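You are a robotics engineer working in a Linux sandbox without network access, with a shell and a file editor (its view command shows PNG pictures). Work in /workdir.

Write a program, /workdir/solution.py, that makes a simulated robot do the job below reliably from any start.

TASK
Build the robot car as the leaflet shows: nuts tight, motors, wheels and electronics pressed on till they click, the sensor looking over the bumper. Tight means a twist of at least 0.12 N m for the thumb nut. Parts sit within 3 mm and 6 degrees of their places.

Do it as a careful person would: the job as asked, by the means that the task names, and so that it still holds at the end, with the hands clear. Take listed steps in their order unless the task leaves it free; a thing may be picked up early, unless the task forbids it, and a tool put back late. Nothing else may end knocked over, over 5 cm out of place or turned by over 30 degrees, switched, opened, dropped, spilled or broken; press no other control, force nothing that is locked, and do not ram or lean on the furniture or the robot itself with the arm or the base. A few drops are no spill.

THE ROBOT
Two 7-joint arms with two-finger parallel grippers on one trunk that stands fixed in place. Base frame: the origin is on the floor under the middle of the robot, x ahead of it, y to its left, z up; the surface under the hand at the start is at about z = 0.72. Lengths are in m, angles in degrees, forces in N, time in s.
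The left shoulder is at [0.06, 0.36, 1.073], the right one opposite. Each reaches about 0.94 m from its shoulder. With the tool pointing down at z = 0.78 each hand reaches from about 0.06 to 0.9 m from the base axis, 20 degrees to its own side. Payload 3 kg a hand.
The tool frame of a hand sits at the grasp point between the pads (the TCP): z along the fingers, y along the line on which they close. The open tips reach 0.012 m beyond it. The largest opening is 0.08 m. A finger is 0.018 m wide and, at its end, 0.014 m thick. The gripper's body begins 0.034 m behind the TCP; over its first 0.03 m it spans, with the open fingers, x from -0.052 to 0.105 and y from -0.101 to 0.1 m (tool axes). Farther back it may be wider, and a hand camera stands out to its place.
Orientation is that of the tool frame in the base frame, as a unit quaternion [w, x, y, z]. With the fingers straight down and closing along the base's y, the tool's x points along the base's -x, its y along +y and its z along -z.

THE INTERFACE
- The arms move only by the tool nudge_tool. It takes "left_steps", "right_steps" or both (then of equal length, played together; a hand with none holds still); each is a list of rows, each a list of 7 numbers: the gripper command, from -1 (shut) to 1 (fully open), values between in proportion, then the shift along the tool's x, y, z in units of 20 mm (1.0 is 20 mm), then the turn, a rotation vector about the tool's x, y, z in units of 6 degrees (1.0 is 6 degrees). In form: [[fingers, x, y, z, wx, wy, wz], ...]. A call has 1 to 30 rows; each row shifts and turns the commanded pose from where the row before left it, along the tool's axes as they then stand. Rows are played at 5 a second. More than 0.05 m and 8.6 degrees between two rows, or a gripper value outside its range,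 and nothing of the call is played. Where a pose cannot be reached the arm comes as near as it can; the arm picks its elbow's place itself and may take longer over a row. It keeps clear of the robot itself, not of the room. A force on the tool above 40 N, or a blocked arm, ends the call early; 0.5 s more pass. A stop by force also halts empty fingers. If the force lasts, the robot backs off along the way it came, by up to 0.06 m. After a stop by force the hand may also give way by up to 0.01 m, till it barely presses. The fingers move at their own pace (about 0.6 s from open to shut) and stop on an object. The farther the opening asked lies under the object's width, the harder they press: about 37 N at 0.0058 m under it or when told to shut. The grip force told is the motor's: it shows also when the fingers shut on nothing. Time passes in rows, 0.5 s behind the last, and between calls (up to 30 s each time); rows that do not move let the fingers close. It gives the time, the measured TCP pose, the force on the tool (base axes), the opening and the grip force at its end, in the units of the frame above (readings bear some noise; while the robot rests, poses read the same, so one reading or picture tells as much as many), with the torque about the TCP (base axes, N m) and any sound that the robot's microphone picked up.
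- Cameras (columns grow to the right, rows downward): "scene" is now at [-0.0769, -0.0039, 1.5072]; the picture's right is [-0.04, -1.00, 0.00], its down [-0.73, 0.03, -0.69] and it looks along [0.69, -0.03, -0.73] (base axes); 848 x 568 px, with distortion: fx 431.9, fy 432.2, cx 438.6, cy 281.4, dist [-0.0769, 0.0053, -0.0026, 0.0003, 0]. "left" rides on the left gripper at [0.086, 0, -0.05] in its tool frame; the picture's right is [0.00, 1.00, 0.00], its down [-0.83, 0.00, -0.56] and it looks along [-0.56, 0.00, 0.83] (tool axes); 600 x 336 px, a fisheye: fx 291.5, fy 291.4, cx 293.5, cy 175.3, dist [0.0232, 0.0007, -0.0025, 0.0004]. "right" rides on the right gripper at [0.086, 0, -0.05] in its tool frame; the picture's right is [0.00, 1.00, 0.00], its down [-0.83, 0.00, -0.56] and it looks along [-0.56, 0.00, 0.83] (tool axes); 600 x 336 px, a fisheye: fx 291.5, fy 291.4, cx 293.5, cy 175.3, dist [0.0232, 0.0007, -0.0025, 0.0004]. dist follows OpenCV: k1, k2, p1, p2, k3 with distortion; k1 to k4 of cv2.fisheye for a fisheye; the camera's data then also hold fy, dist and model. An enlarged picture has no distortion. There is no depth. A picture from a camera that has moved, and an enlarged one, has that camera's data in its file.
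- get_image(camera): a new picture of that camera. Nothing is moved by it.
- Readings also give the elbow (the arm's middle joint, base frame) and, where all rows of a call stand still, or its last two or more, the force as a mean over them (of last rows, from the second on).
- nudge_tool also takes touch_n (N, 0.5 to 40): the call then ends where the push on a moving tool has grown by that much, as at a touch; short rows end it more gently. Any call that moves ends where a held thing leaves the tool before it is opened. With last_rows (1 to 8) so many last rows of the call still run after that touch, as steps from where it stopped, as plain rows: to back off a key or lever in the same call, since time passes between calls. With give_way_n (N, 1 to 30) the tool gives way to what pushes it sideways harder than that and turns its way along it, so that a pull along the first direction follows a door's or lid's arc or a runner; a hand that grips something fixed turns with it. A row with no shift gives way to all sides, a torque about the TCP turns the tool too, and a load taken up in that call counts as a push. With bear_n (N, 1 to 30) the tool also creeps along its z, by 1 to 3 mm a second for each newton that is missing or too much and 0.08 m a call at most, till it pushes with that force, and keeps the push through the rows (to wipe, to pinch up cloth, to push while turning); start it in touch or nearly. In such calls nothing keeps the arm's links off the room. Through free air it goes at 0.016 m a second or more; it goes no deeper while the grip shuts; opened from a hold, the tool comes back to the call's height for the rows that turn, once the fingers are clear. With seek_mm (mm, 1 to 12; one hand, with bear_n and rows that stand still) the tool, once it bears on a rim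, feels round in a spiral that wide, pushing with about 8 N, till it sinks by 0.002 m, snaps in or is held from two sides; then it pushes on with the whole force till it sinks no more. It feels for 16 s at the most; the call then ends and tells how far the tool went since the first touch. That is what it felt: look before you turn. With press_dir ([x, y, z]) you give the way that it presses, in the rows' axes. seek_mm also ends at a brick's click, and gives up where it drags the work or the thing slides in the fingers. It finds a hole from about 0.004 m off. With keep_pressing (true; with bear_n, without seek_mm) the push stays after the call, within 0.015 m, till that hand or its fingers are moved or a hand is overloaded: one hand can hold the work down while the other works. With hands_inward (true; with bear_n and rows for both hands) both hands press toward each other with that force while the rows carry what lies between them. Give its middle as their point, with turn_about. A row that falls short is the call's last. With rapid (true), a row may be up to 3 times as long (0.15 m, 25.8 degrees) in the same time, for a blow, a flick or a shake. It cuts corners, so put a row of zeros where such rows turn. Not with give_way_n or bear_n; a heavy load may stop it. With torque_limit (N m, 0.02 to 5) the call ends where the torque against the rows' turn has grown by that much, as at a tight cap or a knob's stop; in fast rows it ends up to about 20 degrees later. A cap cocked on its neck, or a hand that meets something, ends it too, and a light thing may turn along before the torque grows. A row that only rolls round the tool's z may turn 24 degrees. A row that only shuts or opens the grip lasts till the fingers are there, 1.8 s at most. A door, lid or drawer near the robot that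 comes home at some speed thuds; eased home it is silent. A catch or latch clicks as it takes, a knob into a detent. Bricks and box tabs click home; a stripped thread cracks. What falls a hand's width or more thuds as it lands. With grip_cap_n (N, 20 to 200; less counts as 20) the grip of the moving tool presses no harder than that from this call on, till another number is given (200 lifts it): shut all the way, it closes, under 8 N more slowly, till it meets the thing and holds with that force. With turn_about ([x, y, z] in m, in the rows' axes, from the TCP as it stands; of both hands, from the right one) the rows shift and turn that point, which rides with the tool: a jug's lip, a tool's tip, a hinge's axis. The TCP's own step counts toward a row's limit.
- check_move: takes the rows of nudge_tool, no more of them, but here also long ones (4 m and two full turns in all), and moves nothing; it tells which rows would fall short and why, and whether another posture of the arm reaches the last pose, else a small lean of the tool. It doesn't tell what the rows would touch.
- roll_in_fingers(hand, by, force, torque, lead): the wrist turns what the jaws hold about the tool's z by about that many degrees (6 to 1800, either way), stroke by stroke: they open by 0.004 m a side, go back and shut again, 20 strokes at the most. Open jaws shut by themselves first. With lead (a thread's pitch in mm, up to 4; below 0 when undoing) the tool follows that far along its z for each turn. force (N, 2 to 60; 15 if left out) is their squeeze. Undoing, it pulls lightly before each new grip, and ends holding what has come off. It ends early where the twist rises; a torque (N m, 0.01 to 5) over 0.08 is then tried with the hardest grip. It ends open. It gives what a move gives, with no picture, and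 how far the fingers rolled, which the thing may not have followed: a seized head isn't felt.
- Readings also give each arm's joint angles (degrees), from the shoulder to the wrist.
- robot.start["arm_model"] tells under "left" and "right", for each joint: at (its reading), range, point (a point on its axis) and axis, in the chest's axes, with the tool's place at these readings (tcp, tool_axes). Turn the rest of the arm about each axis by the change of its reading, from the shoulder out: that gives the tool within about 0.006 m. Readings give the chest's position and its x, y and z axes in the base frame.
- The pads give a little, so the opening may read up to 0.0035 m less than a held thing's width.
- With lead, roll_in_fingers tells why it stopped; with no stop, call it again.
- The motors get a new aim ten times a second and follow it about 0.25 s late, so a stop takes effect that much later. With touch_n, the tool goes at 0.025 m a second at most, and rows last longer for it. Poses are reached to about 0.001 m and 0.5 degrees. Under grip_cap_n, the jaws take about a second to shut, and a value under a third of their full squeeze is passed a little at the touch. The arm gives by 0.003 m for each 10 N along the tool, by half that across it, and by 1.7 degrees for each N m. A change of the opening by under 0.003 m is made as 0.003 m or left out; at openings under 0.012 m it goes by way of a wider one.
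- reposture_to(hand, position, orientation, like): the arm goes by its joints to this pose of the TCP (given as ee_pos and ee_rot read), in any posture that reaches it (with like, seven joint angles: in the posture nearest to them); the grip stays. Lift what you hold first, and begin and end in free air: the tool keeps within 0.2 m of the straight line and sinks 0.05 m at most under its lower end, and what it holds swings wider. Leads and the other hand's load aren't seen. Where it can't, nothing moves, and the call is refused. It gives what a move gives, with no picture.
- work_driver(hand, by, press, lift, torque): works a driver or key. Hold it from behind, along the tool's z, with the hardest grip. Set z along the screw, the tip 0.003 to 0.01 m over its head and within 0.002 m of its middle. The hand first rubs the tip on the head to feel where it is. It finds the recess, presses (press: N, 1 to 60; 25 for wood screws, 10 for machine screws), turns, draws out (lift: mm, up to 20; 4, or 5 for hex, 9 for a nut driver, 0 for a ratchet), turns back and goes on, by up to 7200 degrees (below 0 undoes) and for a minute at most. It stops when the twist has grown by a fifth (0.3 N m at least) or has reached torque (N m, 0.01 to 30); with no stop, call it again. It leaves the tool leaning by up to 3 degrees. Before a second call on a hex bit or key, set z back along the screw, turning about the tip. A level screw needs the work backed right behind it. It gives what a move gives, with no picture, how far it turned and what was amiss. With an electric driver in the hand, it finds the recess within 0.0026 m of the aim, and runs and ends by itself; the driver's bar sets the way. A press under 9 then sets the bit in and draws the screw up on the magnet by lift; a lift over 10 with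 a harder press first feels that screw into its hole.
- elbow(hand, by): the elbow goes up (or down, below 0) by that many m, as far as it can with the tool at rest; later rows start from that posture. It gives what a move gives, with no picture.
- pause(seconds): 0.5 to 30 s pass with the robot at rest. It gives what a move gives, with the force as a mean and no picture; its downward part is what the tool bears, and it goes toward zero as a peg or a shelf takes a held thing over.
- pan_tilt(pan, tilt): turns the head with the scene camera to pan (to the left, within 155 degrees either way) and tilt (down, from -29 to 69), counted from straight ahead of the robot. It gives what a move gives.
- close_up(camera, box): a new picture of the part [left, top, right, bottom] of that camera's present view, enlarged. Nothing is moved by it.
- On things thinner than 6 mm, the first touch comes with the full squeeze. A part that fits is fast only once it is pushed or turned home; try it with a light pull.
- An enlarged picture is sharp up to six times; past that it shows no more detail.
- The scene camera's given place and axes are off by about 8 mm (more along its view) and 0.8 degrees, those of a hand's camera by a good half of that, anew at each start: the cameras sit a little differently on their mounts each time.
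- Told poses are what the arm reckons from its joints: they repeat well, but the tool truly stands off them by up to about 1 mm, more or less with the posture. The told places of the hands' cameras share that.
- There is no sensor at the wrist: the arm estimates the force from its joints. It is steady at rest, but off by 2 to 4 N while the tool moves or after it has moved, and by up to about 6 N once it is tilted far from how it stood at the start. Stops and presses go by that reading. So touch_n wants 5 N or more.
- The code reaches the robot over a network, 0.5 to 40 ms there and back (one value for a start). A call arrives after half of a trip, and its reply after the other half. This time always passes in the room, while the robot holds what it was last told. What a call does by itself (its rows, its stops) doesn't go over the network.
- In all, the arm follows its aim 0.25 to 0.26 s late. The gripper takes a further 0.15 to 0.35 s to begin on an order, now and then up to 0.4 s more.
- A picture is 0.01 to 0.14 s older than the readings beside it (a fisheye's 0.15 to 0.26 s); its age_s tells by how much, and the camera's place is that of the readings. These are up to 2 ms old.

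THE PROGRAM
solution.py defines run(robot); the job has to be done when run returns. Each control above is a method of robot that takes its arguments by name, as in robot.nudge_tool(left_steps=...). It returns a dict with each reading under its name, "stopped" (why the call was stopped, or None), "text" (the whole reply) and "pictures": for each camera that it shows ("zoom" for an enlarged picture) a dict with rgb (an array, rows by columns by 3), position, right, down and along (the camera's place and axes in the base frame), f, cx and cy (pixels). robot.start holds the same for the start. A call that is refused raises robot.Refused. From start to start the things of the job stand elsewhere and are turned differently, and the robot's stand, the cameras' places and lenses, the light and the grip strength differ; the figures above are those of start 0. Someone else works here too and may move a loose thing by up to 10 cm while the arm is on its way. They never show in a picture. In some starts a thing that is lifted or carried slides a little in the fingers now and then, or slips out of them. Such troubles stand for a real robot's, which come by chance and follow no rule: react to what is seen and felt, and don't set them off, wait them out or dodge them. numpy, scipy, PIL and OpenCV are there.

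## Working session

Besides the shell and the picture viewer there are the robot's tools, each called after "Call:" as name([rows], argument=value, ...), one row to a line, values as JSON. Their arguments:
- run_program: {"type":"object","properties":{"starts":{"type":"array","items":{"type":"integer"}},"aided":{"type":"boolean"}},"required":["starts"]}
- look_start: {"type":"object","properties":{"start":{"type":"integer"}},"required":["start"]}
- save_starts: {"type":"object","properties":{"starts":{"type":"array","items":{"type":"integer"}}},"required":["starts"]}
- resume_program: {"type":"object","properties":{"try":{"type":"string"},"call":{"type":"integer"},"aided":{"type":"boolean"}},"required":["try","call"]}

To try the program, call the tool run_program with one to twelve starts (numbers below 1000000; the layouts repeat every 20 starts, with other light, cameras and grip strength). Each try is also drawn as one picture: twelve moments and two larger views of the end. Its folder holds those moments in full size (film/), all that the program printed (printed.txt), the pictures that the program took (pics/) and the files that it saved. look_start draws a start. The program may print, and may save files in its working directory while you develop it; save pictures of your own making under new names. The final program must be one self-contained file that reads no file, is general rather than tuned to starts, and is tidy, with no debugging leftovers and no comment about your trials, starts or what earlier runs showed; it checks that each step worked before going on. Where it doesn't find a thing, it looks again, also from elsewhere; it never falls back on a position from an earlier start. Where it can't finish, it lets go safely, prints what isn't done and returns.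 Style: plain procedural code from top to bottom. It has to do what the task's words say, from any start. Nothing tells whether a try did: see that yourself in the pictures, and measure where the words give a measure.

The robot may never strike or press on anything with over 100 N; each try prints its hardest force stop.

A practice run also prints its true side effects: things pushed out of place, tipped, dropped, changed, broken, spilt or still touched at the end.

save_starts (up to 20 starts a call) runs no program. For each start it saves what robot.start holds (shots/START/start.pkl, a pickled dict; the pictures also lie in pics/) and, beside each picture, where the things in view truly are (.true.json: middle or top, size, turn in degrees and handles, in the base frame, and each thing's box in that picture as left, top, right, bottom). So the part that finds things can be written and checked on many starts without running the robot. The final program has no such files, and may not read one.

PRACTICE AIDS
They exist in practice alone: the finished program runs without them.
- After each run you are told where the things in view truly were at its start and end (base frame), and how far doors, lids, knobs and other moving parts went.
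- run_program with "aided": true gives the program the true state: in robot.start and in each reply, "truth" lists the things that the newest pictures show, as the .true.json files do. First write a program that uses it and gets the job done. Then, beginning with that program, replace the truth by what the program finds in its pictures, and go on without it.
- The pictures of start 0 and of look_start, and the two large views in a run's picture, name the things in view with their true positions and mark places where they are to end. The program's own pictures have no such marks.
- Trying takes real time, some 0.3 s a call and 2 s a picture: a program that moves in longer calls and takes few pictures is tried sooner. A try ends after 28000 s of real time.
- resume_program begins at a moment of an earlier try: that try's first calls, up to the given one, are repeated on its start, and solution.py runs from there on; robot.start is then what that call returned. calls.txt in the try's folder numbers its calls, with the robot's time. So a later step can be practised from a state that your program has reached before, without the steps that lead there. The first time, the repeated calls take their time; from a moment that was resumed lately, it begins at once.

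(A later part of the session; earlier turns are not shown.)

```bash
cd /workdir; ls; wc -l src/*.py dev/*; df -h /workdir | tail -1
```

```text
dev
pics
runs
shots
solution.py
src
start0
   272 src/a_shapes.py
    61 src/a_zparts.py
   199 src/b_vision.py
   191 src/c_robot.py
   278 src/d_find.py
   119 src/e_plan.py
   183 src/f_handle.py
    51 src/g_run.py
    25 dev/cal1.py
    76 dev/cal2.py
    11 dev/cal2b.pkl
     1 dev/cal3.pkl
     9 dev/cal3.py
    33 dev/e2.py
    41 dev/e3.py
    41 dev/e4.py
    22 dev/e5.py
    24 dev/e6.py
    80 dev/fitparts.py
     2 dev/l.sh
    70 dev/lib0.py
    10 dev/m8.py
    67 dev/meas.py
     3 dev/mk.sh
    16 dev/refit.py
    13 dev/sheet.py
    14 dev/tc.py
    52 dev/tv.py
   152 dev/vis.py
    47 dev/x_drop.py
    26 dev/z_cal.py
    91 dev/z_dev.py
  2280 total
/dev/vda        252G  4.7G   77G   6% /
```

```bash
cd /workdir; cat src/a_shapes.py src/a_zparts.py
```

```text
"""Builds the robot car of the leaflet.

Every part is a small model of convex pieces. The head camera finds the parts by colour and outline, the hand cameras
measure them by fitting the models' edges, and a planner picks a grip that can be reached and touches nothing else.
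Lengths are in mm and angles in degrees; a pose is a 4 x 4 matrix. In each part's own axes z is up and -x is the
car's front.
"""
import itertools

import cv2
import numpy as np
from numpy.linalg import inv, norm
from scipy.optimize import least_squares
from scipy.spatial import ConvexHull
from scipy.spatial.transform import Rotation

HANDS = ("left", "right")
SIDE = {"left": 1, "right": -1}
UP = np.array([0.0, 0.0, 1.0])
MAT = (-205, 125, -310, 310)  # its edges in the chassis' x and y
LEAFLET_FOOT = 156.0  # the least x of the leaflet, which leans back behind the mat
PLATE_OVER_MAT = 28.0
MAT_OVER_TABLE = 20.0
OVER_LOOSE_PARTS = 36.0  # the least height over the mat at which a part is carried
CLEARANCE = 110.0  # the height over the chassis at which the hands travel

# What is known of the robot and the table at present; filled by run().
now = {}


class Trouble(Exception):
    """A step did not go as it should."""


# ---------------------------------------------------------------- poses

def frame(shift=(0, 0, 0), turn=(0, 0, 0)):
    pose = np.eye(4)
    pose[:3, :3] = Rotation.from_rotvec(turn, degrees=True).as_matrix()
    pose[:3, 3] = shift
    return pose


def about(axis, angle):
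    return frame(turn=np.eye(3)["xyz".index(axis)] * angle)


def apply(pose, points):
    return np.asarray(points, float) @ pose[:3, :3].T + pose[:3, 3]


def turn_of(pose):
    return Rotation.from_matrix(pose[:3, :3]).as_rotvec(degrees=True)


def placed(pose, position):
    pose = pose.copy()
    pose[:3, 3] = position
    return pose


def stepped(pose, step):
    """The pose shifted by step[:3] and turned by step[3:] about its own origin, both in the outer axes."""
    return placed(frame(turn=step[3:]) @ pose, pose[:3, 3] + step[:3])


def step_between(start, end):
    return np.r_[end[:3, 3] - start[:3, 3], turn_of(end @ inv(start))]


def levelled(pose, height):
    """The pose upright and at that height."""
    return frame(np.r_[pose[:2, 3], height], UP * np.degrees(np.arctan2(pose[1, 0], pose[0, 0])))


def lifted(pose, height):
    return frame(UP * height) @ pose


DOWN = about("y", 180)


# ---------------------------------------------------------------- shapes

def outline(u0, u1, v0, v1, radius=0.0):
    if not radius:
        return np.array([[u0, v0], [u1, v0], [u1, v1], [u0, v1]], float)
    corners = ((u1 - radius, v1 - radius), (u0 + radius, v1 - radius), (u0 + radius, v0 + radius),
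               (u1 - radius, v0 + radius))
    angles = [np.radians(np.linspace(0, 90, 6) + 90 * k) for k in range(4)]
    return np.vstack([corner + radius * np.c_[np.cos(a), np.sin(a)] for corner, a in zip(corners, angles)])


def circle(u, v, radius):
    angles = np.linspace(0, 2 * np.pi, 32 if radius > 4 else 16, endpoint=False)
    return np.c_[u + radius * np.cos(angles), v + radius * np.sin(angles)]


def level(flat, height, axis=2):
    return np.insert(np.asarray(flat, float), axis, height, axis=1)


def prism(flat, low, high, axis=2):
    return np.r_[level(flat, low, axis), level(flat, high, axis)]


def box(x0, x1, y0, y1, z0, z1, radius=0.0):
    return prism(outline(x0, x1, y0, y1, radius), z0, z1)


def rod(u, v, profile, axis=2):
    return np.vstack([level(circle(u, v, radius), height, axis) for height, radius in profile])


def pocket(x0, x1, y0, y1, z0, z1):
    """Four walls with a lead-in at the top."""
    walls = []
    for axis, ends, span in ((1, (x0, x1), (y0, y1)), (0, (y0, y1), (x0, x1))):
        for end, inward in zip(ends, (1, -1)):
            section = [(end, z0), (end + 2 * inward, z0), (end + 2 * inward, z1 - 2.5), (end + 0.8 * inward, z1),
                       (end, z1)]
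            walls.append(("soft", prism(section, *span, axis)))
    return walls


def mark(flat, height, axis=2, facing=1):
    return "mark", level(flat, height, axis), np.eye(3)[axis] * facing


def build(pieces):
    """Edges and solids of a shape. A 'hard' piece shows its creases, a 'soft' one only its silhouette, a 'plain' one
    shows nothing and only hides, and a 'mark' is a flat outline."""
    edges, solids, corners, wires = [], [], [], []
    for style, points, *facing in pieces:
        if style == "mark":
            edges += [(*a, *b, *facing[0], *facing[0], 1) for a, b in zip(points, np.roll(points, -1, 0))]
            wires.append(points)
            continue
        hull = ConvexHull(points)
        planes = hull.equations
        solids.append(np.unique(planes.round(5), axis=0))
        corners.append(points[hull.vertices])
        for face, k in itertools.product(range(len(planes)), range(3)):
            other = hull.neighbors[face, k]
            bend = planes[face, :3] @ planes[other, :3]
            if other > face and bend < 0.99995:
                a, b = points[np.delete(hull.simplices[face], k)]
                wires.append(np.linspace(a, b, int(norm(b - a) / 4) + 2))
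                if style != "plain":
                    edges.append((*a, *b, *planes[face, :3], *planes[other, :3], style == "hard" and bend < 0.6))
    edges = np.array(edges, float).reshape(-1, 13)
    points = np.unique(np.vstack(wires).round(2), axis=0)
    middle = (points.min(0) + points.max(0)) / 2
    return dict(a=edges[:, :3], b=edges[:, 3:6], faces=(edges[:, 6:9], edges[:, 9:12]), crease=edges[:, 12] > 0,
                solids=solids, corners=corners, points=points, middle=middle,
                radius=norm(points - middle, axis=1).max())


STUDS = [(x, y) for x in (78, -66) for y in (19, -19)]
STUD_TOP = 37.4


def chassis_shape():
    pieces = [("hard", box(-96, 96, -50, 50, -3.5, 0, 8.3)), mark(circle(-60, 0, 2.7), 0), mark(circle(36, 0, 2.7), 0)]
    pieces += pocket(-53, -10.7, -36.7, 36.7, 0, 5.5)
    for x, y in STUDS:
        pieces += [("soft", rod(x, y, [(27.5, 2.5), (35.65, 2.5), (STUD_TOP, 1.4)])),
                   ("plain", rod(x, y, [(0, 2.3), (27.5, 2.3)])), mark(circle(x, y, 1.4), STUD_TOP + 0.01)]
    for y in (38, -38):
        pieces += pocket(14.5, 81, y - 11.85, y + 11.85, 0, 5.6) + [mark(outline(24, 60, y - 7.5, y + 7.5), 0)]
    pieces += [("soft", rod(-88, y, [(0, 2.45), (6.8, 2.45), (8.8, 1.45)])) for y in (32, -32)]
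    return build(pieces)


def motor_shape(side):
    def can(x0, x1, radius, half):
        angles = np.linspace(-1, 1, 7) * np.arcsin(half / radius)
        arc = radius * np.c_[np.sin(angles), np.cos(angles)]
        return "soft", prism(np.r_[arc, -arc] + (0, 11.1), x0, x1, 0)

    shaft = [(side * y, radius) for y, radius in ((13.3, 2.75), (20.8, 2.75), (22.6, 1.75))]
    return build([("soft", prism(outline(-30.5, 5.9, 0, 22.2, 2.6), -9.45, 9.45, 1)),
                  can(5.9, 17.6, 11.1, 8.76), can(17.6, 30.75, 10, 7.74),
                  ("soft", rod(-19.5, 11.1, [(side * 9.45, 4.2), (side * 13.3, 4.2)], 1)),
                  ("soft", rod(-19.5, 11.1, shaft, 1)), mark(outline(-14, -1, -9.45, 9.45), 22.3)]
                 + [mark(outline(-14, -1, 3, 22.2), 9.55 * s, 1, s) for s in (1, -1)])


def wheel_shape():
    """The hub's bore is on the side of -y."""
    half = [(12.25, 29.7), (11.75, 30.75), (7.95, 32.6)]
    return build([("soft", rod(0, 0, half + [(0, 33.1)] + [(-y, r) for y, r in half], 1))]
                 + [mark(circle(0, 0, radius), 12.8, 1) for radius in (24.8, 22.9)]
                 + [mark(circle(0, 0, radius), -12.8, 1, -1) for radius in (24.8, 21.6, 5.9, 2.8)])


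def battery_shape():
    rings = [level(outline(-18.7 + k, 18.7 - k, k, 19.3 - k, 9.6 - k), y, 1)
             for y, k in ((-33.9, 1.2), (-32.7, 0), (32.7, 0), (33.9, 1.2))]
    return build([("soft", np.vstack(rings)), mark(outline(-8.5, 8.5, -22, 22), 19.35)])


def deck_shape():
    pieces = [("hard", box(-84, 84, -28, 28, 0, 3.4, 6))] + pocket(-48.8, -22.2, -8.42, 8.42, 3.4, 10)
    for s in (1, -1):
        pieces += [("soft", box(-55, 55, s * 25.7, s * 28, 3.4, 9.4))]
        pieces += [mark(circle(x, s * 19, 2.83), 3.4) for x in (-72, 72)]
        for x in (0, 52):
            pieces += [("hard", rod(x, s * 19, [(3.4, 2.95), (12.25, 2.95)])),
                       ("soft", rod(x, s * 19, [(12.25, 1.47), (15.7, 1.47), (17.2, 0.7)]))]
    return build(pieces)


def servo_shape():
    return build([("hard", box(-11.3, 11.3, -5.9, 5.9, 0, 22.1)), ("hard", box(-16, 16, -5.9, 5.9, 15.1, 17.5)),
                  ("hard", rod(-5.5, 0, [(22.1, 5.9), (26, 5.9)])), ("soft", rod(1.45, 0, [(22.1, 2.8), (26, 2.8)])),
                  ("soft", rod(-5.5, 0, [(26, 2.43), (30, 2.43), (31.2, 1.63)]))])


def board_shape():
    return build([("hard", box(-30, 30, -24, 24, 0, 1.6, 3)), ("soft", box(-19.3, 19.3, 19.3, 23.75, 1.6, 10)),
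                  ("soft", box(-14.25, 14.25, -23.75, -19.3, 1.6, 10)), ("soft", box(22.8, 30.15, -4.4, 4.4, 1.6, 4.8)),
                  mark(outline(-3, 9, -6, 6), 2.9), mark(circle(14, -11, 2.4), 7.6)]
                 + [mark(circle(x, y, 1.75), 1.6) for x in (26, -26) for y in (19, -19)])


def shield_shape():
    return build([("hard", box(-26, 26, -24, 24, 8.2, 9.86, 2.5)), ("soft", box(-17.7, 17.7, 20.2, 22.7, 9.86, 16.2)),
                  ("soft", box(-12.6, 12.6, -22.7, -20.2, 9.86, 16.2)), ("hard", box(-24.9, -16.9, -21, 21, 9.86, 18.9)),
                  ("soft", box(-5, 13, -10, 10, 9.86, 18.7)), ("plain", box(-17, 17, 21.1, 21.8, 0, 8.2)),
                  ("plain", box(-12, 12, -21.8, -21.1, 0, 8.2))]
                 + [mark(circle(-20.9, y, 1.9), 19) for y in np.arange(-17.5, 18, 7)])


def sensor_shape():
    pieces = [("hard", box(-10, 10.2, -13, 13, 1, 6.3, 3)), ("plain", box(-9, 9, -12, 12, 0, 1)),
              ("hard", box(-0.25, 1.1, -22.2, 22.2, 8.3, 28.9)),
              ("hard", prism(outline(-23.4, 23.4, 7.8, 29.6, 1), 1.1, 4.9, 0))]
    for y in (13, -13):
        pieces += [("soft", rod(y, 18.6, [(-12.2, 8), (-0.25, 8)], 0)), mark(circle(y, 18.6, 6.4), -12.21, 0, -1)]
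    return build(pieces)


def spacer_shape():
    return build([("soft", rod(0, 0, [(0, 5.95), (0.3, 6.1), (25.7, 6.1), (26, 5.95)]))]
                 + [mark(circle(0, 0, radius), 13 + s * z, 2, s) for radius, z in ((5.95, 13), (3.65, 13), (2.65, 12.2))
                    for s in (1, -1)])


def nut_shape():
    return build([("hard", rod(0, 0, [(1.7, 8.75), (10.6, 8.75)])), ("hard", rod(0, 0, [(0, 6.3), (1.7, 6.3)])),
                  mark(circle(0, 0, 2.65), 10.6), mark(circle(0, 0, 2.65), 0, 2, -1)])


def finger_shape():
    """The finger on the side of +y, with its pad at y = 0."""
    return build([("plain", box(-9, 9, 0, 14.2, -6.1, 12)), ("plain", box(-10.5, 10.5, 11, 26, -34, -22)),
                  ("plain", np.r_[level(outline(-9, 9, 8.5, 14.2), -6.1), level(outline(-10.5, 10.5, 18, 26), -22)])])


SHAPES = {
    "chassis": chassis_shape(), "red motor": motor_shape(1), "blue motor": motor_shape(-1), "wheel": wheel_shape(),
    "bumper": build([("hard", box(-6.5, 6.5, -45.9, 45.9, 0, 13.8, 5.2))]
                    + [mark(circle(0, y, 2.94), 13.8) for y in (32, -32)]),
    "battery": battery_shape(), "spacer": spacer_shape(), "deck": deck_shape(),
    "nut": nut_shape(), "servo": servo_shape(), "board": board_shape(), "shield": shield_shape(),
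    "sensor": sensor_shape(), "finger": finger_shape(),
    "palm": build([("plain", box(-25, 25, -101, 101, -110, -34)), ("plain", box(-52, -25, -18, 18, -85, -42)),
                   ("plain", box(25, 106, -15, 15, -95, -45)), ("plain", box(-50, 50, -50, 50, -230, -110))]),
    "cradle": build([("plain", box(-26, 26, -20, 20, -33, -18))]),
    "block": build([("plain", box(-22, 22, -17, 17, -7.4, 0))]), "peg": build([("plain", rod(0, 0, [(0, 2), (9, 2)]))]),
}


# ---------------------------------------------------------------- the kit

def across(width, tip, x=0.0):
    """Grips that close along the part's y, as (x of the pads, height of the fingertips, facing, width)."""
    return [(x, tip, facing, width) for facing in (0, 180)]


def along(width, tip, x=0.0):
    return [(x, tip, facing, width) for facing in (90, -90)]


def all_round(width, tip):
    return [(0.0, tip, facing, width) for facing in range(0, 360, 15)]


# colour, share: the colour that covers at least that share of the part in a picture; band: a second colour.
# period: the turn about the upright after which it looks the same. stands: the height of its origin over the mat.
# lead: how far it goes from where it first meets the car to its seat. rests: how far short of the seat it stays under
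# a light push. clicks: it is pressed from there till it clicks. holder: what it waits in or on.
MOTOR = dict(colour="yellow", share=0.25, period=360, stands=0, lead=5.6, rests=1.5, clicks=True,
             grips=along(61.2, 7) + across(18.9, 7) + across(18.9, 14, -5))
PARTS = {
    "chassis": dict(period=360),
    "deck": dict(colour="white", share=0.5, period=360, stands=0, grips=across(56, 1.2), lead=11.4, rests=0),
    "wheel": dict(colour="black", share=0.5, period=180, stands=33, grips=along(66, -7), lead=10, rests=1.5, clicks=True,
                  holder="cradle"),
    "battery": dict(colour="blue", share=0.3, period=180, stands=0, grips=along(37.4, 7) + across(67.8, 7), lead=5.5,
                    rests=0),
    "board": dict(colour="green", share=0.2, period=360, stands=7.4, grips=across(48, -0.5), lead=5, rests=1.5,
                  clicks=True, holder="block"),
    "shield": dict(colour="purple", share=0.08, period=360, stands=0, grips=across(45.4, 10.8), lead=5.5, rests=1.3,
                   clicks=True),
    "bumper": dict(colour="black", share=0.6, period=180, stands=0, grips=along(13, 2.5), lead=8.8, rests=0),
    "red motor": dict(MOTOR, band="red"),
    "blue motor": dict(MOTOR, band="blue"),
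    "servo": dict(colour="blue", share=0.4, period=360, stands=0, grips=across(11.8, 9), lead=6.6, rests=1.5,
                  clicks=True),
    "sensor": dict(colour="white", share=0.1, period=360, stands=0, grips=across(46.8, 12, 2), lead=5, rests=1.2,
                   clicks=True),
    "spacer": dict(colour="black", share=0.6, period=1, stands=0, grips=all_round(12.2, 12), lead=STUD_TOP, rests=0,
                   holder="peg"),
    "nut": dict(colour="brass", share=0.25, period=1, stands=0, grips=all_round(17.7, 3), lead=8, rests=5.5),
}
COUNT = {"wheel": 2, "spacer": 4, "nut": 4}

PITCH = 0.8
TIGHT = 0.22  # N m; well over the twist asked for, since the arm only estimates it
SWING = 36  # the fingers keep off the deck's rails and posts within this turn either way from a nut's seat

# The leaflet's steps: the part, what it goes on, and its seat there.
STEPS = [
    ("red motor", "chassis", frame((47.75, 38, 0))), ("blue motor", "chassis", frame((47.75, -38, 0))),
    ("wheel", "red motor", frame((-19.5, 25.6, 11.1))), ("wheel", "blue motor", frame((-19.5, -25.6, 11.1), UP * 180)),
    ("bumper", "chassis", frame((-88, 0, 0))), ("battery", "chassis", frame((-31.85, 0, 0))),
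    *[("spacer", "chassis", frame((x, y, 0))) for x, y in STUDS], ("deck", "chassis", frame((6, 0, 26))),
    *[("nut", "chassis", frame((x, y, 29.4), UP * np.copysign(5.5, y))) for x, y in STUDS],
    ("servo", "deck", frame((-35.5, 0, 3.4))), ("board", "deck", frame((26, 0, 12.25))),
    ("shield", "board", frame((0, 0, 4.55))), ("sensor", "servo", frame((-5.5, 0, 26))),
]
```

```bash
cd /workdir; cat src/b_vision.py src/c_robot.py
```

```text
# ---------------------------------------------------------------- fitting shapes to pictures

def camera_pose(picture):
    axes = np.c_[picture["right"], picture["down"], picture["along"]]
    return frame(np.array(picture["position"]) * 1000, Rotation.from_matrix(axes).as_rotvec(degrees=True))


def view_of(picture, told, mount):
    """A picture made ready for fitting. 'told' is the camera's pose as the robot gives it, 'eye' the corrected one."""
    image = cv2.GaussianBlur(np.sqrt(picture["rgb"].astype(np.float32) / 255 + 0.01) * 255, (0, 0), 0.7)
    return dict(told=told, eye=told @ mount, f=picture["f"], rgb=picture["rgb"], image=image,
                centre=np.array([picture["cx"], picture["cy"]]), blockers=[])


def project(view, points):
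    seen = apply(inv(view["eye"]), points)
    return view["centre"] + view["f"] * seen[..., :2] / np.maximum(seen[..., 2:], 1)


def ray_point(view, pixel, height):
    """Where the ray of that pixel meets the level plane at that height."""
    ray = view["eye"][:3, :3] @ np.r_[(pixel - view["centre"]) / view["f"], 1]
    return view["eye"][:3, 3] + ray * (height - view["eye"][2, 3]) / ray[2]


def pixel_size(view, shape, pose):
    return max(apply(inv(view["eye"]) @ pose, shape["middle"])[2], 30) / view["f"]


def hidden(shape, eye, points, grow):
    rays = points - eye
    length = norm(rays, axis=1)
    result = np.zeros(len(points), bool)
    off_axis = norm(np.cross(rays, shape["middle"] - eye), axis=1) / length
    near = np.nonzero(off_axis < shape["radius"] + 2)[0]
    for planes in shape["solids"] if len(near) else ():
        slope = rays[near] @ planes[:, :3].T + 1e-9
        hit = -(planes[:, :3] @ eye + planes[:, 3] - grow) / slope
        enter, leave = np.where(slope < 0, hit, -np.inf).max(1), np.where(slope > 0, hit, np.inf).min(1)
        result[near] |= (enter < leave) & (enter * length[near] < length[near] - 0.25) & (leave > 0)
    return result


def visible_edges(view, shape, pose, gap=4.0):
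    """Points on the edges that the view should show: where they are, their pixels and the edges' normals there."""
    eye = apply(inv(pose), view["eye"][:3, 3])
    first, second = (((eye - shape["a"]) * face).sum(1) > 0 for face in shape["faces"])
    shown = (first != second) | (first & second & shape["crease"])
    a, b = shape["a"][shown], shape["b"][shown]
    span = project(view, apply(pose, b)) - project(view, apply(pose, a))
    lengths = np.clip(norm(span, axis=1), 1e-6, 2000)
    ends = np.r_[0, np.cumsum(lengths)]
    stops = np.arange(gap / 2, ends[-1], gap)
    edge = np.searchsorted(ends, stops) - 1
    local = a[edge] + (b - a)[edge] * ((stops - ends[edge]) / lengths[edge])[:, None]
    points = apply(pose, local)
    pixels = project(view, points)
    keep = ((pixels > 4) & (pixels < np.array(view["image"].shape[1::-1]) - 5)).all(1)
    raised = local + (shape["faces"][0] * (shape["faces"][0] == shape["faces"][1]).all(1)[:, None])[shown][edge]
    keep[keep] = ~hidden(shape, eye, raised[keep], -0.05)
    for other, where, grow in view["blockers"]:
        back = inv(where)
        keep[keep] = ~hidden(other, apply(back, view["eye"][:3, 3]), apply(back, points[keep]), grow)
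    normals = span[edge[keep]][:, ::-1] * (-1, 1)
    return points[keep], pixels[keep], normals / (norm(normals, axis=1)[:, None] + 1e-9)


def nearest_edges(image, pixels, normals, reach):
    """For each point, how far along its normal the picture's best edge lies, and how strong that is."""
    steps = np.arange(-reach - 1.5, reach + 1.51, 0.5)
    profile = 0
    for aside in (-1.5, 0, 1.5):
        at = (pixels + aside * normals[:, ::-1] * (1, -1))[:, None] + steps[None, :, None] * normals[:, None]
        profile += cv2.remap(image, at.astype(np.float32), None, cv2.INTER_LINEAR, borderMode=cv2.BORDER_REPLICATE) / 3
    slope, steps = norm(profile[:, 4:] - profile[:, :-4], axis=2), steps[3:-3]
    before, here, after = slope[:, :-2], slope[:, 1:-1], slope[:, 2:]
    merit = ((here >= before) & (here > after)) * here / (here + 15) * np.exp(-0.5 * (steps / reach) ** 2)
    best = np.arange(len(pixels)), merit.argmax(1)
    fine = 0.25 * (before - after)[best] / np.minimum((before - 2 * here + after)[best], -1e-6)
    found = merit[best] > 0
    return np.where(found, steps[best[1]] + fine, 0), np.where(found, here[best], 0)


def edge_equations(view, shape, pose, reach):
    """Weighted least-squares rows that tie a small step of the pose to the edges found within reach pixels."""
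    points, pixels, normals = visible_edges(view, shape, pose)
    if len(points) < 8:
        return np.zeros((0, 6)), np.zeros(0)
    offsets, strength = nearest_edges(view["image"], pixels, normals, reach)
    seen = apply(inv(view["eye"]), points)
    pull = np.c_[normals, -(normals * seen[:, :2]).sum(1) / seen[:, 2]] * (view["f"] / seen[:, 2:])
    pull = pull @ view["eye"][:3, :3].T
    noise = np.hypot(0.5, 0.15 / pixel_size(view, shape, pose)) * np.sqrt(max(len(points) / 60, 1))
    weight = np.clip(strength / 15, 0, 1) / np.sqrt(1 + (3 * offsets / reach) ** 2) / noise
    return np.c_[pull, np.radians(np.cross(points - pose[:3, 3], pull))] * weight[:, None], offsets * weight


def fit(views, shape, guess, spread, reach=2.5, start=None):
    """The pose that lays the shape's edges on those of the pictures. It keeps near the guess by spread (three shifts
    and three turns) and looks for edges up to reach mm away."""
    pose = guess if start is None else start
    stiffness = np.diag(1 / np.array(spread, float))
    for distance in np.geomspace(reach, min(reach, 0.5), 7):
        parts = [edge_equations(view, shape, pose, max(distance / pixel_size(view, shape, pose), 2)) for view in views]
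        rows = np.vstack([p[0] for p in parts] + [stiffness])
        wanted = np.concatenate([p[1] for p in parts] + [stiffness @ step_between(pose, guess)])
        pose = stepped(pose, np.linalg.lstsq(rows, wanted, rcond=None)[0])
    return pose


def edge_maps(image):
    """How clearly each pixel is an edge, from 0 to 1, for twelve directions of the edge's normal."""
    across, down = (cv2.Sobel(image, cv2.CV_32F, *order, scale=0.25) for order in ((1, 0), (0, 1)))
    xx, xy, yy = (cv2.GaussianBlur((a * b).sum(2), (0, 0), 0.8) for a, b in ((across, across), (across, down),
                                                                             (down, down)))
    noise = float(np.sqrt(np.median(xx + yy)))
    maps = []
    for angle in np.arange(12) * np.pi / 12:
        c, s = float(np.cos(angle)), float(np.sin(angle))
        along = np.maximum(c * c * xx + 2 * c * s * xy + s * s * yy, 0)
        clear = np.maximum(np.sqrt(along) - 2 * np.sqrt(np.maximum(xx + yy - along, 0)) - 0.5 * noise, 0)
        maps.append(clear / (clear + 2 * noise + 2))
    return np.array(maps)


def direction_bins(normals):
    return np.round(np.arctan2(normals[:, 1], normals[:, 0]) * 12 / np.pi).astype(int) % 12


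def shrunk(view, scale):
    """The view at a lower resolution, with its edge maps."""
    scale = min(1.0, 2 ** (np.round(2 * np.log2(scale)) / 2))
    sizes = view.setdefault("sizes", {})
    if scale not in sizes:
        image = cv2.resize(view["image"], None, fx=scale, fy=scale, interpolation=cv2.INTER_AREA)
        sizes[scale] = dict(image=image, maps=edge_maps(image))
    return dict(view, f=view["f"] * scale, centre=(view["centre"] + 0.5) * scale - 0.5, **sizes[scale])


def edge_matches(view, shape, pose):
    """How clearly the picture shows each bit of the shape's edges at that pose, from 0 to 1."""
    small = shrunk(view, pixel_size(view, shape, pose) / 0.3)
    _, pixels, normals = visible_edges(small, shape, pose, 2.0)
    column, row = np.round(pixels).astype(int).T
    return small["maps"][direction_bins(normals), row, column]


def agreement(view, shape, pose):
    matches = edge_matches(view, shape, pose)
    return matches.sum() / max(len(matches), 30)


def search(view, shape, guesses, reach, keep=1):
    """Slides each guessed pose over the picture by up to reach mm; the best few, moved level to where they match."""
    small = shrunk(view, pixel_size(view, shape, guesses[0]) / max(shape["radius"] / 50, 0.5))
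    limit = int(reach / pixel_size(small, shape, guesses[0])) + 1
    maps = np.pad(small["maps"], ((0, 0), (limit, limit), (limit, limit)))
    windows = np.lib.stride_tricks.sliding_window_view(maps, (2 * limit + 1,) * 2, (1, 2))
    found = []
    for pose in guesses:
        _, pixels, normals = visible_edges(small, shape, pose)
        column, row = np.round(pixels).astype(int).T
        votes = cv2.GaussianBlur(windows[direction_bins(normals), row, column].sum(0), (0, 0), 0.7)
        shift = np.array(np.unravel_index(votes.argmax(), votes.shape))[::-1] - limit
        middle = apply(pose, shape["middle"])
        moved = ray_point(small, project(small, middle) + shift, middle[2]) - middle
        found.append((votes.max() / (len(pixels) + 10), frame(moved) @ pose))
    return [pose for _, pose in sorted(found, key=lambda f: -f[0])[:keep]]


def locate(view, shape, guesses, spread, reach, keep=1):
    """The best match near the guesses, as (agreement, pose)."""
    poses = [fit([view], shape, pose, spread) for pose in search(view, shape, guesses, reach, keep)]
    return max(((agreement(view, shape, pose), pose) for pose in poses), key=lambda f: f[0])


def best_fit(views, shape, guess, spread, starts):
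    """Of the fits from those starts, the one that agrees best with all views, as (agreement, pose)."""
    found = []
    for pose in starts:
        for reach in (2.5, 1):
            pose = fit(views, shape, placed(guess, np.r_[pose[:2, 3], guess[2, 3]]), spread, reach, pose)
        found.append((np.mean([agreement(view, shape, pose) for view in views]), pose))
    return max(found, key=lambda f: f[0])


def fit_mount(sightings, car, car_spread, mount_spread):
    """The chassis' pose and the camera's error on its mount that explain where each view shows the chassis."""
    sure = [np.linalg.qr(edge_equations(view, SHAPES["chassis"], seen, 2)[0], "r") for view, seen in sightings]

    def misfit(x):
        pose, mount = stepped(car, x[:6]), frame(x[6:9], x[9:])
        return np.concatenate([weight @ step_between(seen, view["eye"] @ inv(view["told"] @ mount) @ pose)
                               for weight, (view, seen) in zip(sure, sightings)] + [x / np.r_[car_spread, mount_spread]])

    x = least_squares(misfit, least_squares(misfit, np.zeros(12)).x, loss="soft_l1", f_scale=3).x
    return stepped(car, x[:6]), frame(x[6:9], x[9:])


# ---------------------------------------------------------------- moving and taking pictures

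def remember(reply):
    """Keeps a reply's readings."""
    for hand in HANDS:
        if hand + "_ee_pos" in reply:
            w, x, y, z = reply[hand + "_ee_rot"]
            turn = Rotation.from_quat([x, y, z, w]).as_rotvec(degrees=True)
            now["tool"][hand] = frame(np.array(reply[hand + "_ee_pos"]) * 1000, turn)
            now["width"][hand] = reply[hand + "_width"] * 1000
            now["force"][hand] = np.array(reply.get(hand + "_mean force", reply[hand + "_ft_force"]))
    now["heard"] += str(reply.get("heard", ""))
    return reply


def call(control, **arguments):
    return remember(getattr(now["robot"], control)(**arguments))


def stretch(hand, pose):
    """The distance from the shoulder to the wrist for this pose of the tool."""
    arm = apply(pose, (0, 0, -207)) - now["shoulder"][hand]
    along = arm @ pose[:3, 2]
    return np.hypot(np.sqrt(arm @ arm - along ** 2) - 88, along)


def twist(hand, pose):
    """How far the last joint stands from the middle of its range, and the tool's heading counted without wrapping."""
    arm = apply(pose, (0, 0, -207)) - now["shoulder"][hand]
    middle = np.degrees(np.arctan2(arm[1], arm[0])) - 45 * SIDE[hand]
    heading = np.degrees(np.arctan2(-pose[0, 1] - pose[1, 0], pose[1, 1] - pose[0, 0]))
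    off = (heading - middle + 180) % 360 - 180
    return off, middle + off


def reachable(hand, pose):
    return 230 < stretch(hand, pose) < 712 and abs(twist(hand, pose)[0]) < 155


def row(opening, step=np.zeros(6)):
    return [float(v) for v in (opening / 40 - 1, *(step[:3] / 20), *(step[3:] / 6))]


def roll(opening, angle):
    return row(opening, np.r_[np.zeros(5), angle])


def held_by(hand):
    return next((thing for thing in now["things"] if thing["on"] == hand), None)


def line(hand, start, goal, pace):
    """Poses along a straight line, with the wrist turning the way that keeps it off its stop."""
    ends = []
    for pose in (start, goal):
        heading = twist(hand, pose)[1]
        ends.append(np.r_[pose[:3, 3], turn_of(pose @ inv(about("z", heading) @ DOWN)), heading])
    span = ends[1] - ends[0]
    count = int(max(norm(span[:3]) / pace, (norm(span[3:6]) + abs(span[6])) / 8)) + 1
    return [frame(at[:3], at[3:6]) @ about("z", at[6]) @ DOWN for at in np.linspace(*ends, count + 1)[1:]]


def backed(tool, distance):
    """The tool drawn up along its pads."""
    way = UP - tool[:3, 1] * tool[2, 1]
    return frame(way / norm(way) * distance) @ tool


def within_reach(hand, pose):
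    """The pose, drawn toward the shoulder if it is too far for the arm."""
    while stretch(hand, pose) > 700:
        pose = frame((now["shoulder"][hand] - pose[:3, 3]) * (0.02, 0.02, 0)) @ pose
    return pose


def play(hand, rows, **options):
    for first in range(0, len(rows), 30):
        reply = call("nudge_tool", **{hand + "_steps": rows[first:first + 30]}, **options)
        thing = held_by(hand)
        if thing is not None and now["width"][hand] < thing["width"] - 4:
            thing.update(on=None, pose=pose_of(thing))
            raise Trouble(f"the {thing['kind']} slipped out of the fingers")
        if reply["stopped"]:
            break
    return reply


def move(hand, *goals, pace=45, rest=2, **options):
    """Goes through the poses in turn and rests for so many rows."""
    poses = [now["tool"][hand]]
    for goal in goals:
        poses += line(hand, poses[-1], goal, pace)
    steps = [step_between(np.eye(4), inv(a) @ b) for a, b in zip(poses, poses[1:])] + [np.zeros(6)] * rest
    return play(hand, [row(now["opening"][hand], step) for step in steps], **options)


def settle(hand, goal):
    """Goes to the pose as exactly as the arm can."""
    for _ in range(4):
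        miss = np.abs(step_between(now["tool"][hand], goal))
        if miss[:3].max() < 0.55 and miss[3:].max() < 0.35:
            break
        move(hand, goal)
    return norm(step_between(now["tool"][hand], goal)[:3]) < 2


def press(hand, way, force, **options):
    direction = [float(v) for v in now["tool"][hand][:3, :3].T @ way]
    return play(hand, [row(now["opening"][hand])] * 8, bear_n=force, press_dir=direction, **options)


def withdraw(hand):
    move(hand, backed(now["tool"][hand], 42), pace=10)


def set_opening(hand, opening):
    now["opening"][hand] = min(opening, 80)
    play(hand, [row(now["opening"][hand])] * 3)


def go(hand, *goals, pace=45):
    """A move through free air."""
    reply = move(hand, *goals, pace=pace)
    if reply["stopped"] or norm(now["tool"][hand][:3, 3] - goals[-1][:3, 3]) > 12:
        raise Trouble(f"the {hand} hand did not get through: {reply['stopped'] or 'out of reach'}")


def cross(hand, goal):
    """Up over everything on the mat, across, and down to the pose."""
    start, height = now["tool"][hand], now["car"][2, 3] + CLEARANCE
    ends = [lifted(pose, max(height - pose[2, 3], 0)) for pose in (start, goal)]
    far = norm(goal[:2, 3] - start[:2, 3]) > 15 or norm(step_between(start, goal)[3:]) > 10
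    go(hand, *ends * int(far), goal)


def park(hand):
    """To the hand's own side, out of the head camera's view."""
    spot = placed(DOWN, now["shoulder"][hand] + (340, 130 * SIDE[hand], -40))
    if norm(now["tool"][hand][:3, 3] - spot[:3, 3]) > 20:
        cross(hand, spot)


def travel(hand, goal):
    for other in HANDS:
        if other != hand:
            park(other)
    cross(hand, goal)


def fingers(tool, width):
    return [(SHAPES["finger"], tool @ about("z", angle) @ frame((0, width / 2, 0))) for angle in (0, 180)]


def hand_shapes(tool, width):
    return fingers(tool, width) + [(SHAPES["palm"], tool)]


def snap(camera, points, margin=8):
    """An enlarged picture of those points."""
    wide = now["wide"][camera]
    eye = camera_pose(wide) if camera == "scene" else now["tool"][camera] @ now["lens"][camera]
    seen = apply(inv(eye @ now["mount"][camera]), points)
    aside = norm(seen[:, :2], axis=1) + 1e-9
    angle = np.minimum(np.arctan2(aside, seen[:, 2]), 1.2)
    radius = angle if wide.get("model") == "fisheye" else np.tan(angle) * (1 + wide["dist"][0] * angle ** 2)
    pixels = (wide["cx"], wide["cy"]) + wide["f"] * seen[:, :2] * (radius / aside)[:, None]
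    size, spare = np.array(wide["rgb"].shape[1::-1]), margin * wide["f"] / norm(seen, axis=1).min()
    low, high = np.clip(pixels.min(0) - spare, 0, size), np.clip(pixels.max(0) + spare, 0, size)
    half = np.maximum((high - low) / 2, 45)
    centre = np.clip((low + high) / 2, half, size - half)
    reply = call("close_up", camera=camera, box=[int(v) for v in (*(centre - half), *(centre + half))])
    picture = reply["pictures"]["zoom"]
    return view_of(picture, placed(camera_pose(picture), eye[:3, 3]), now["mount"][camera])


def look(camera, points, apart=(), margin=8):
    """A picture of those points, with the fingers and the other things noted as what may hide them."""
    view = snap(camera, points, margin)
    view["blockers"] = [(SHAPES[thing["kind"]], pose_of(thing), 0.4) for thing in now["things"]
                        if not any(thing is other for other in apart)]
    if camera in HANDS:
        view["blockers"] += [(*finger, 0.8) for finger in fingers(now["tool"][camera], now["width"][camera])]
    return view


def pose_of(thing):
    """A thing's 'pose' counts from the hand or the thing that it is 'on', or else from the base."""
    on = thing["on"]
    return thing["pose"] if on is None else (now["tool"][on] if on in HANDS else pose_of(on)) @ thing["pose"]
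```

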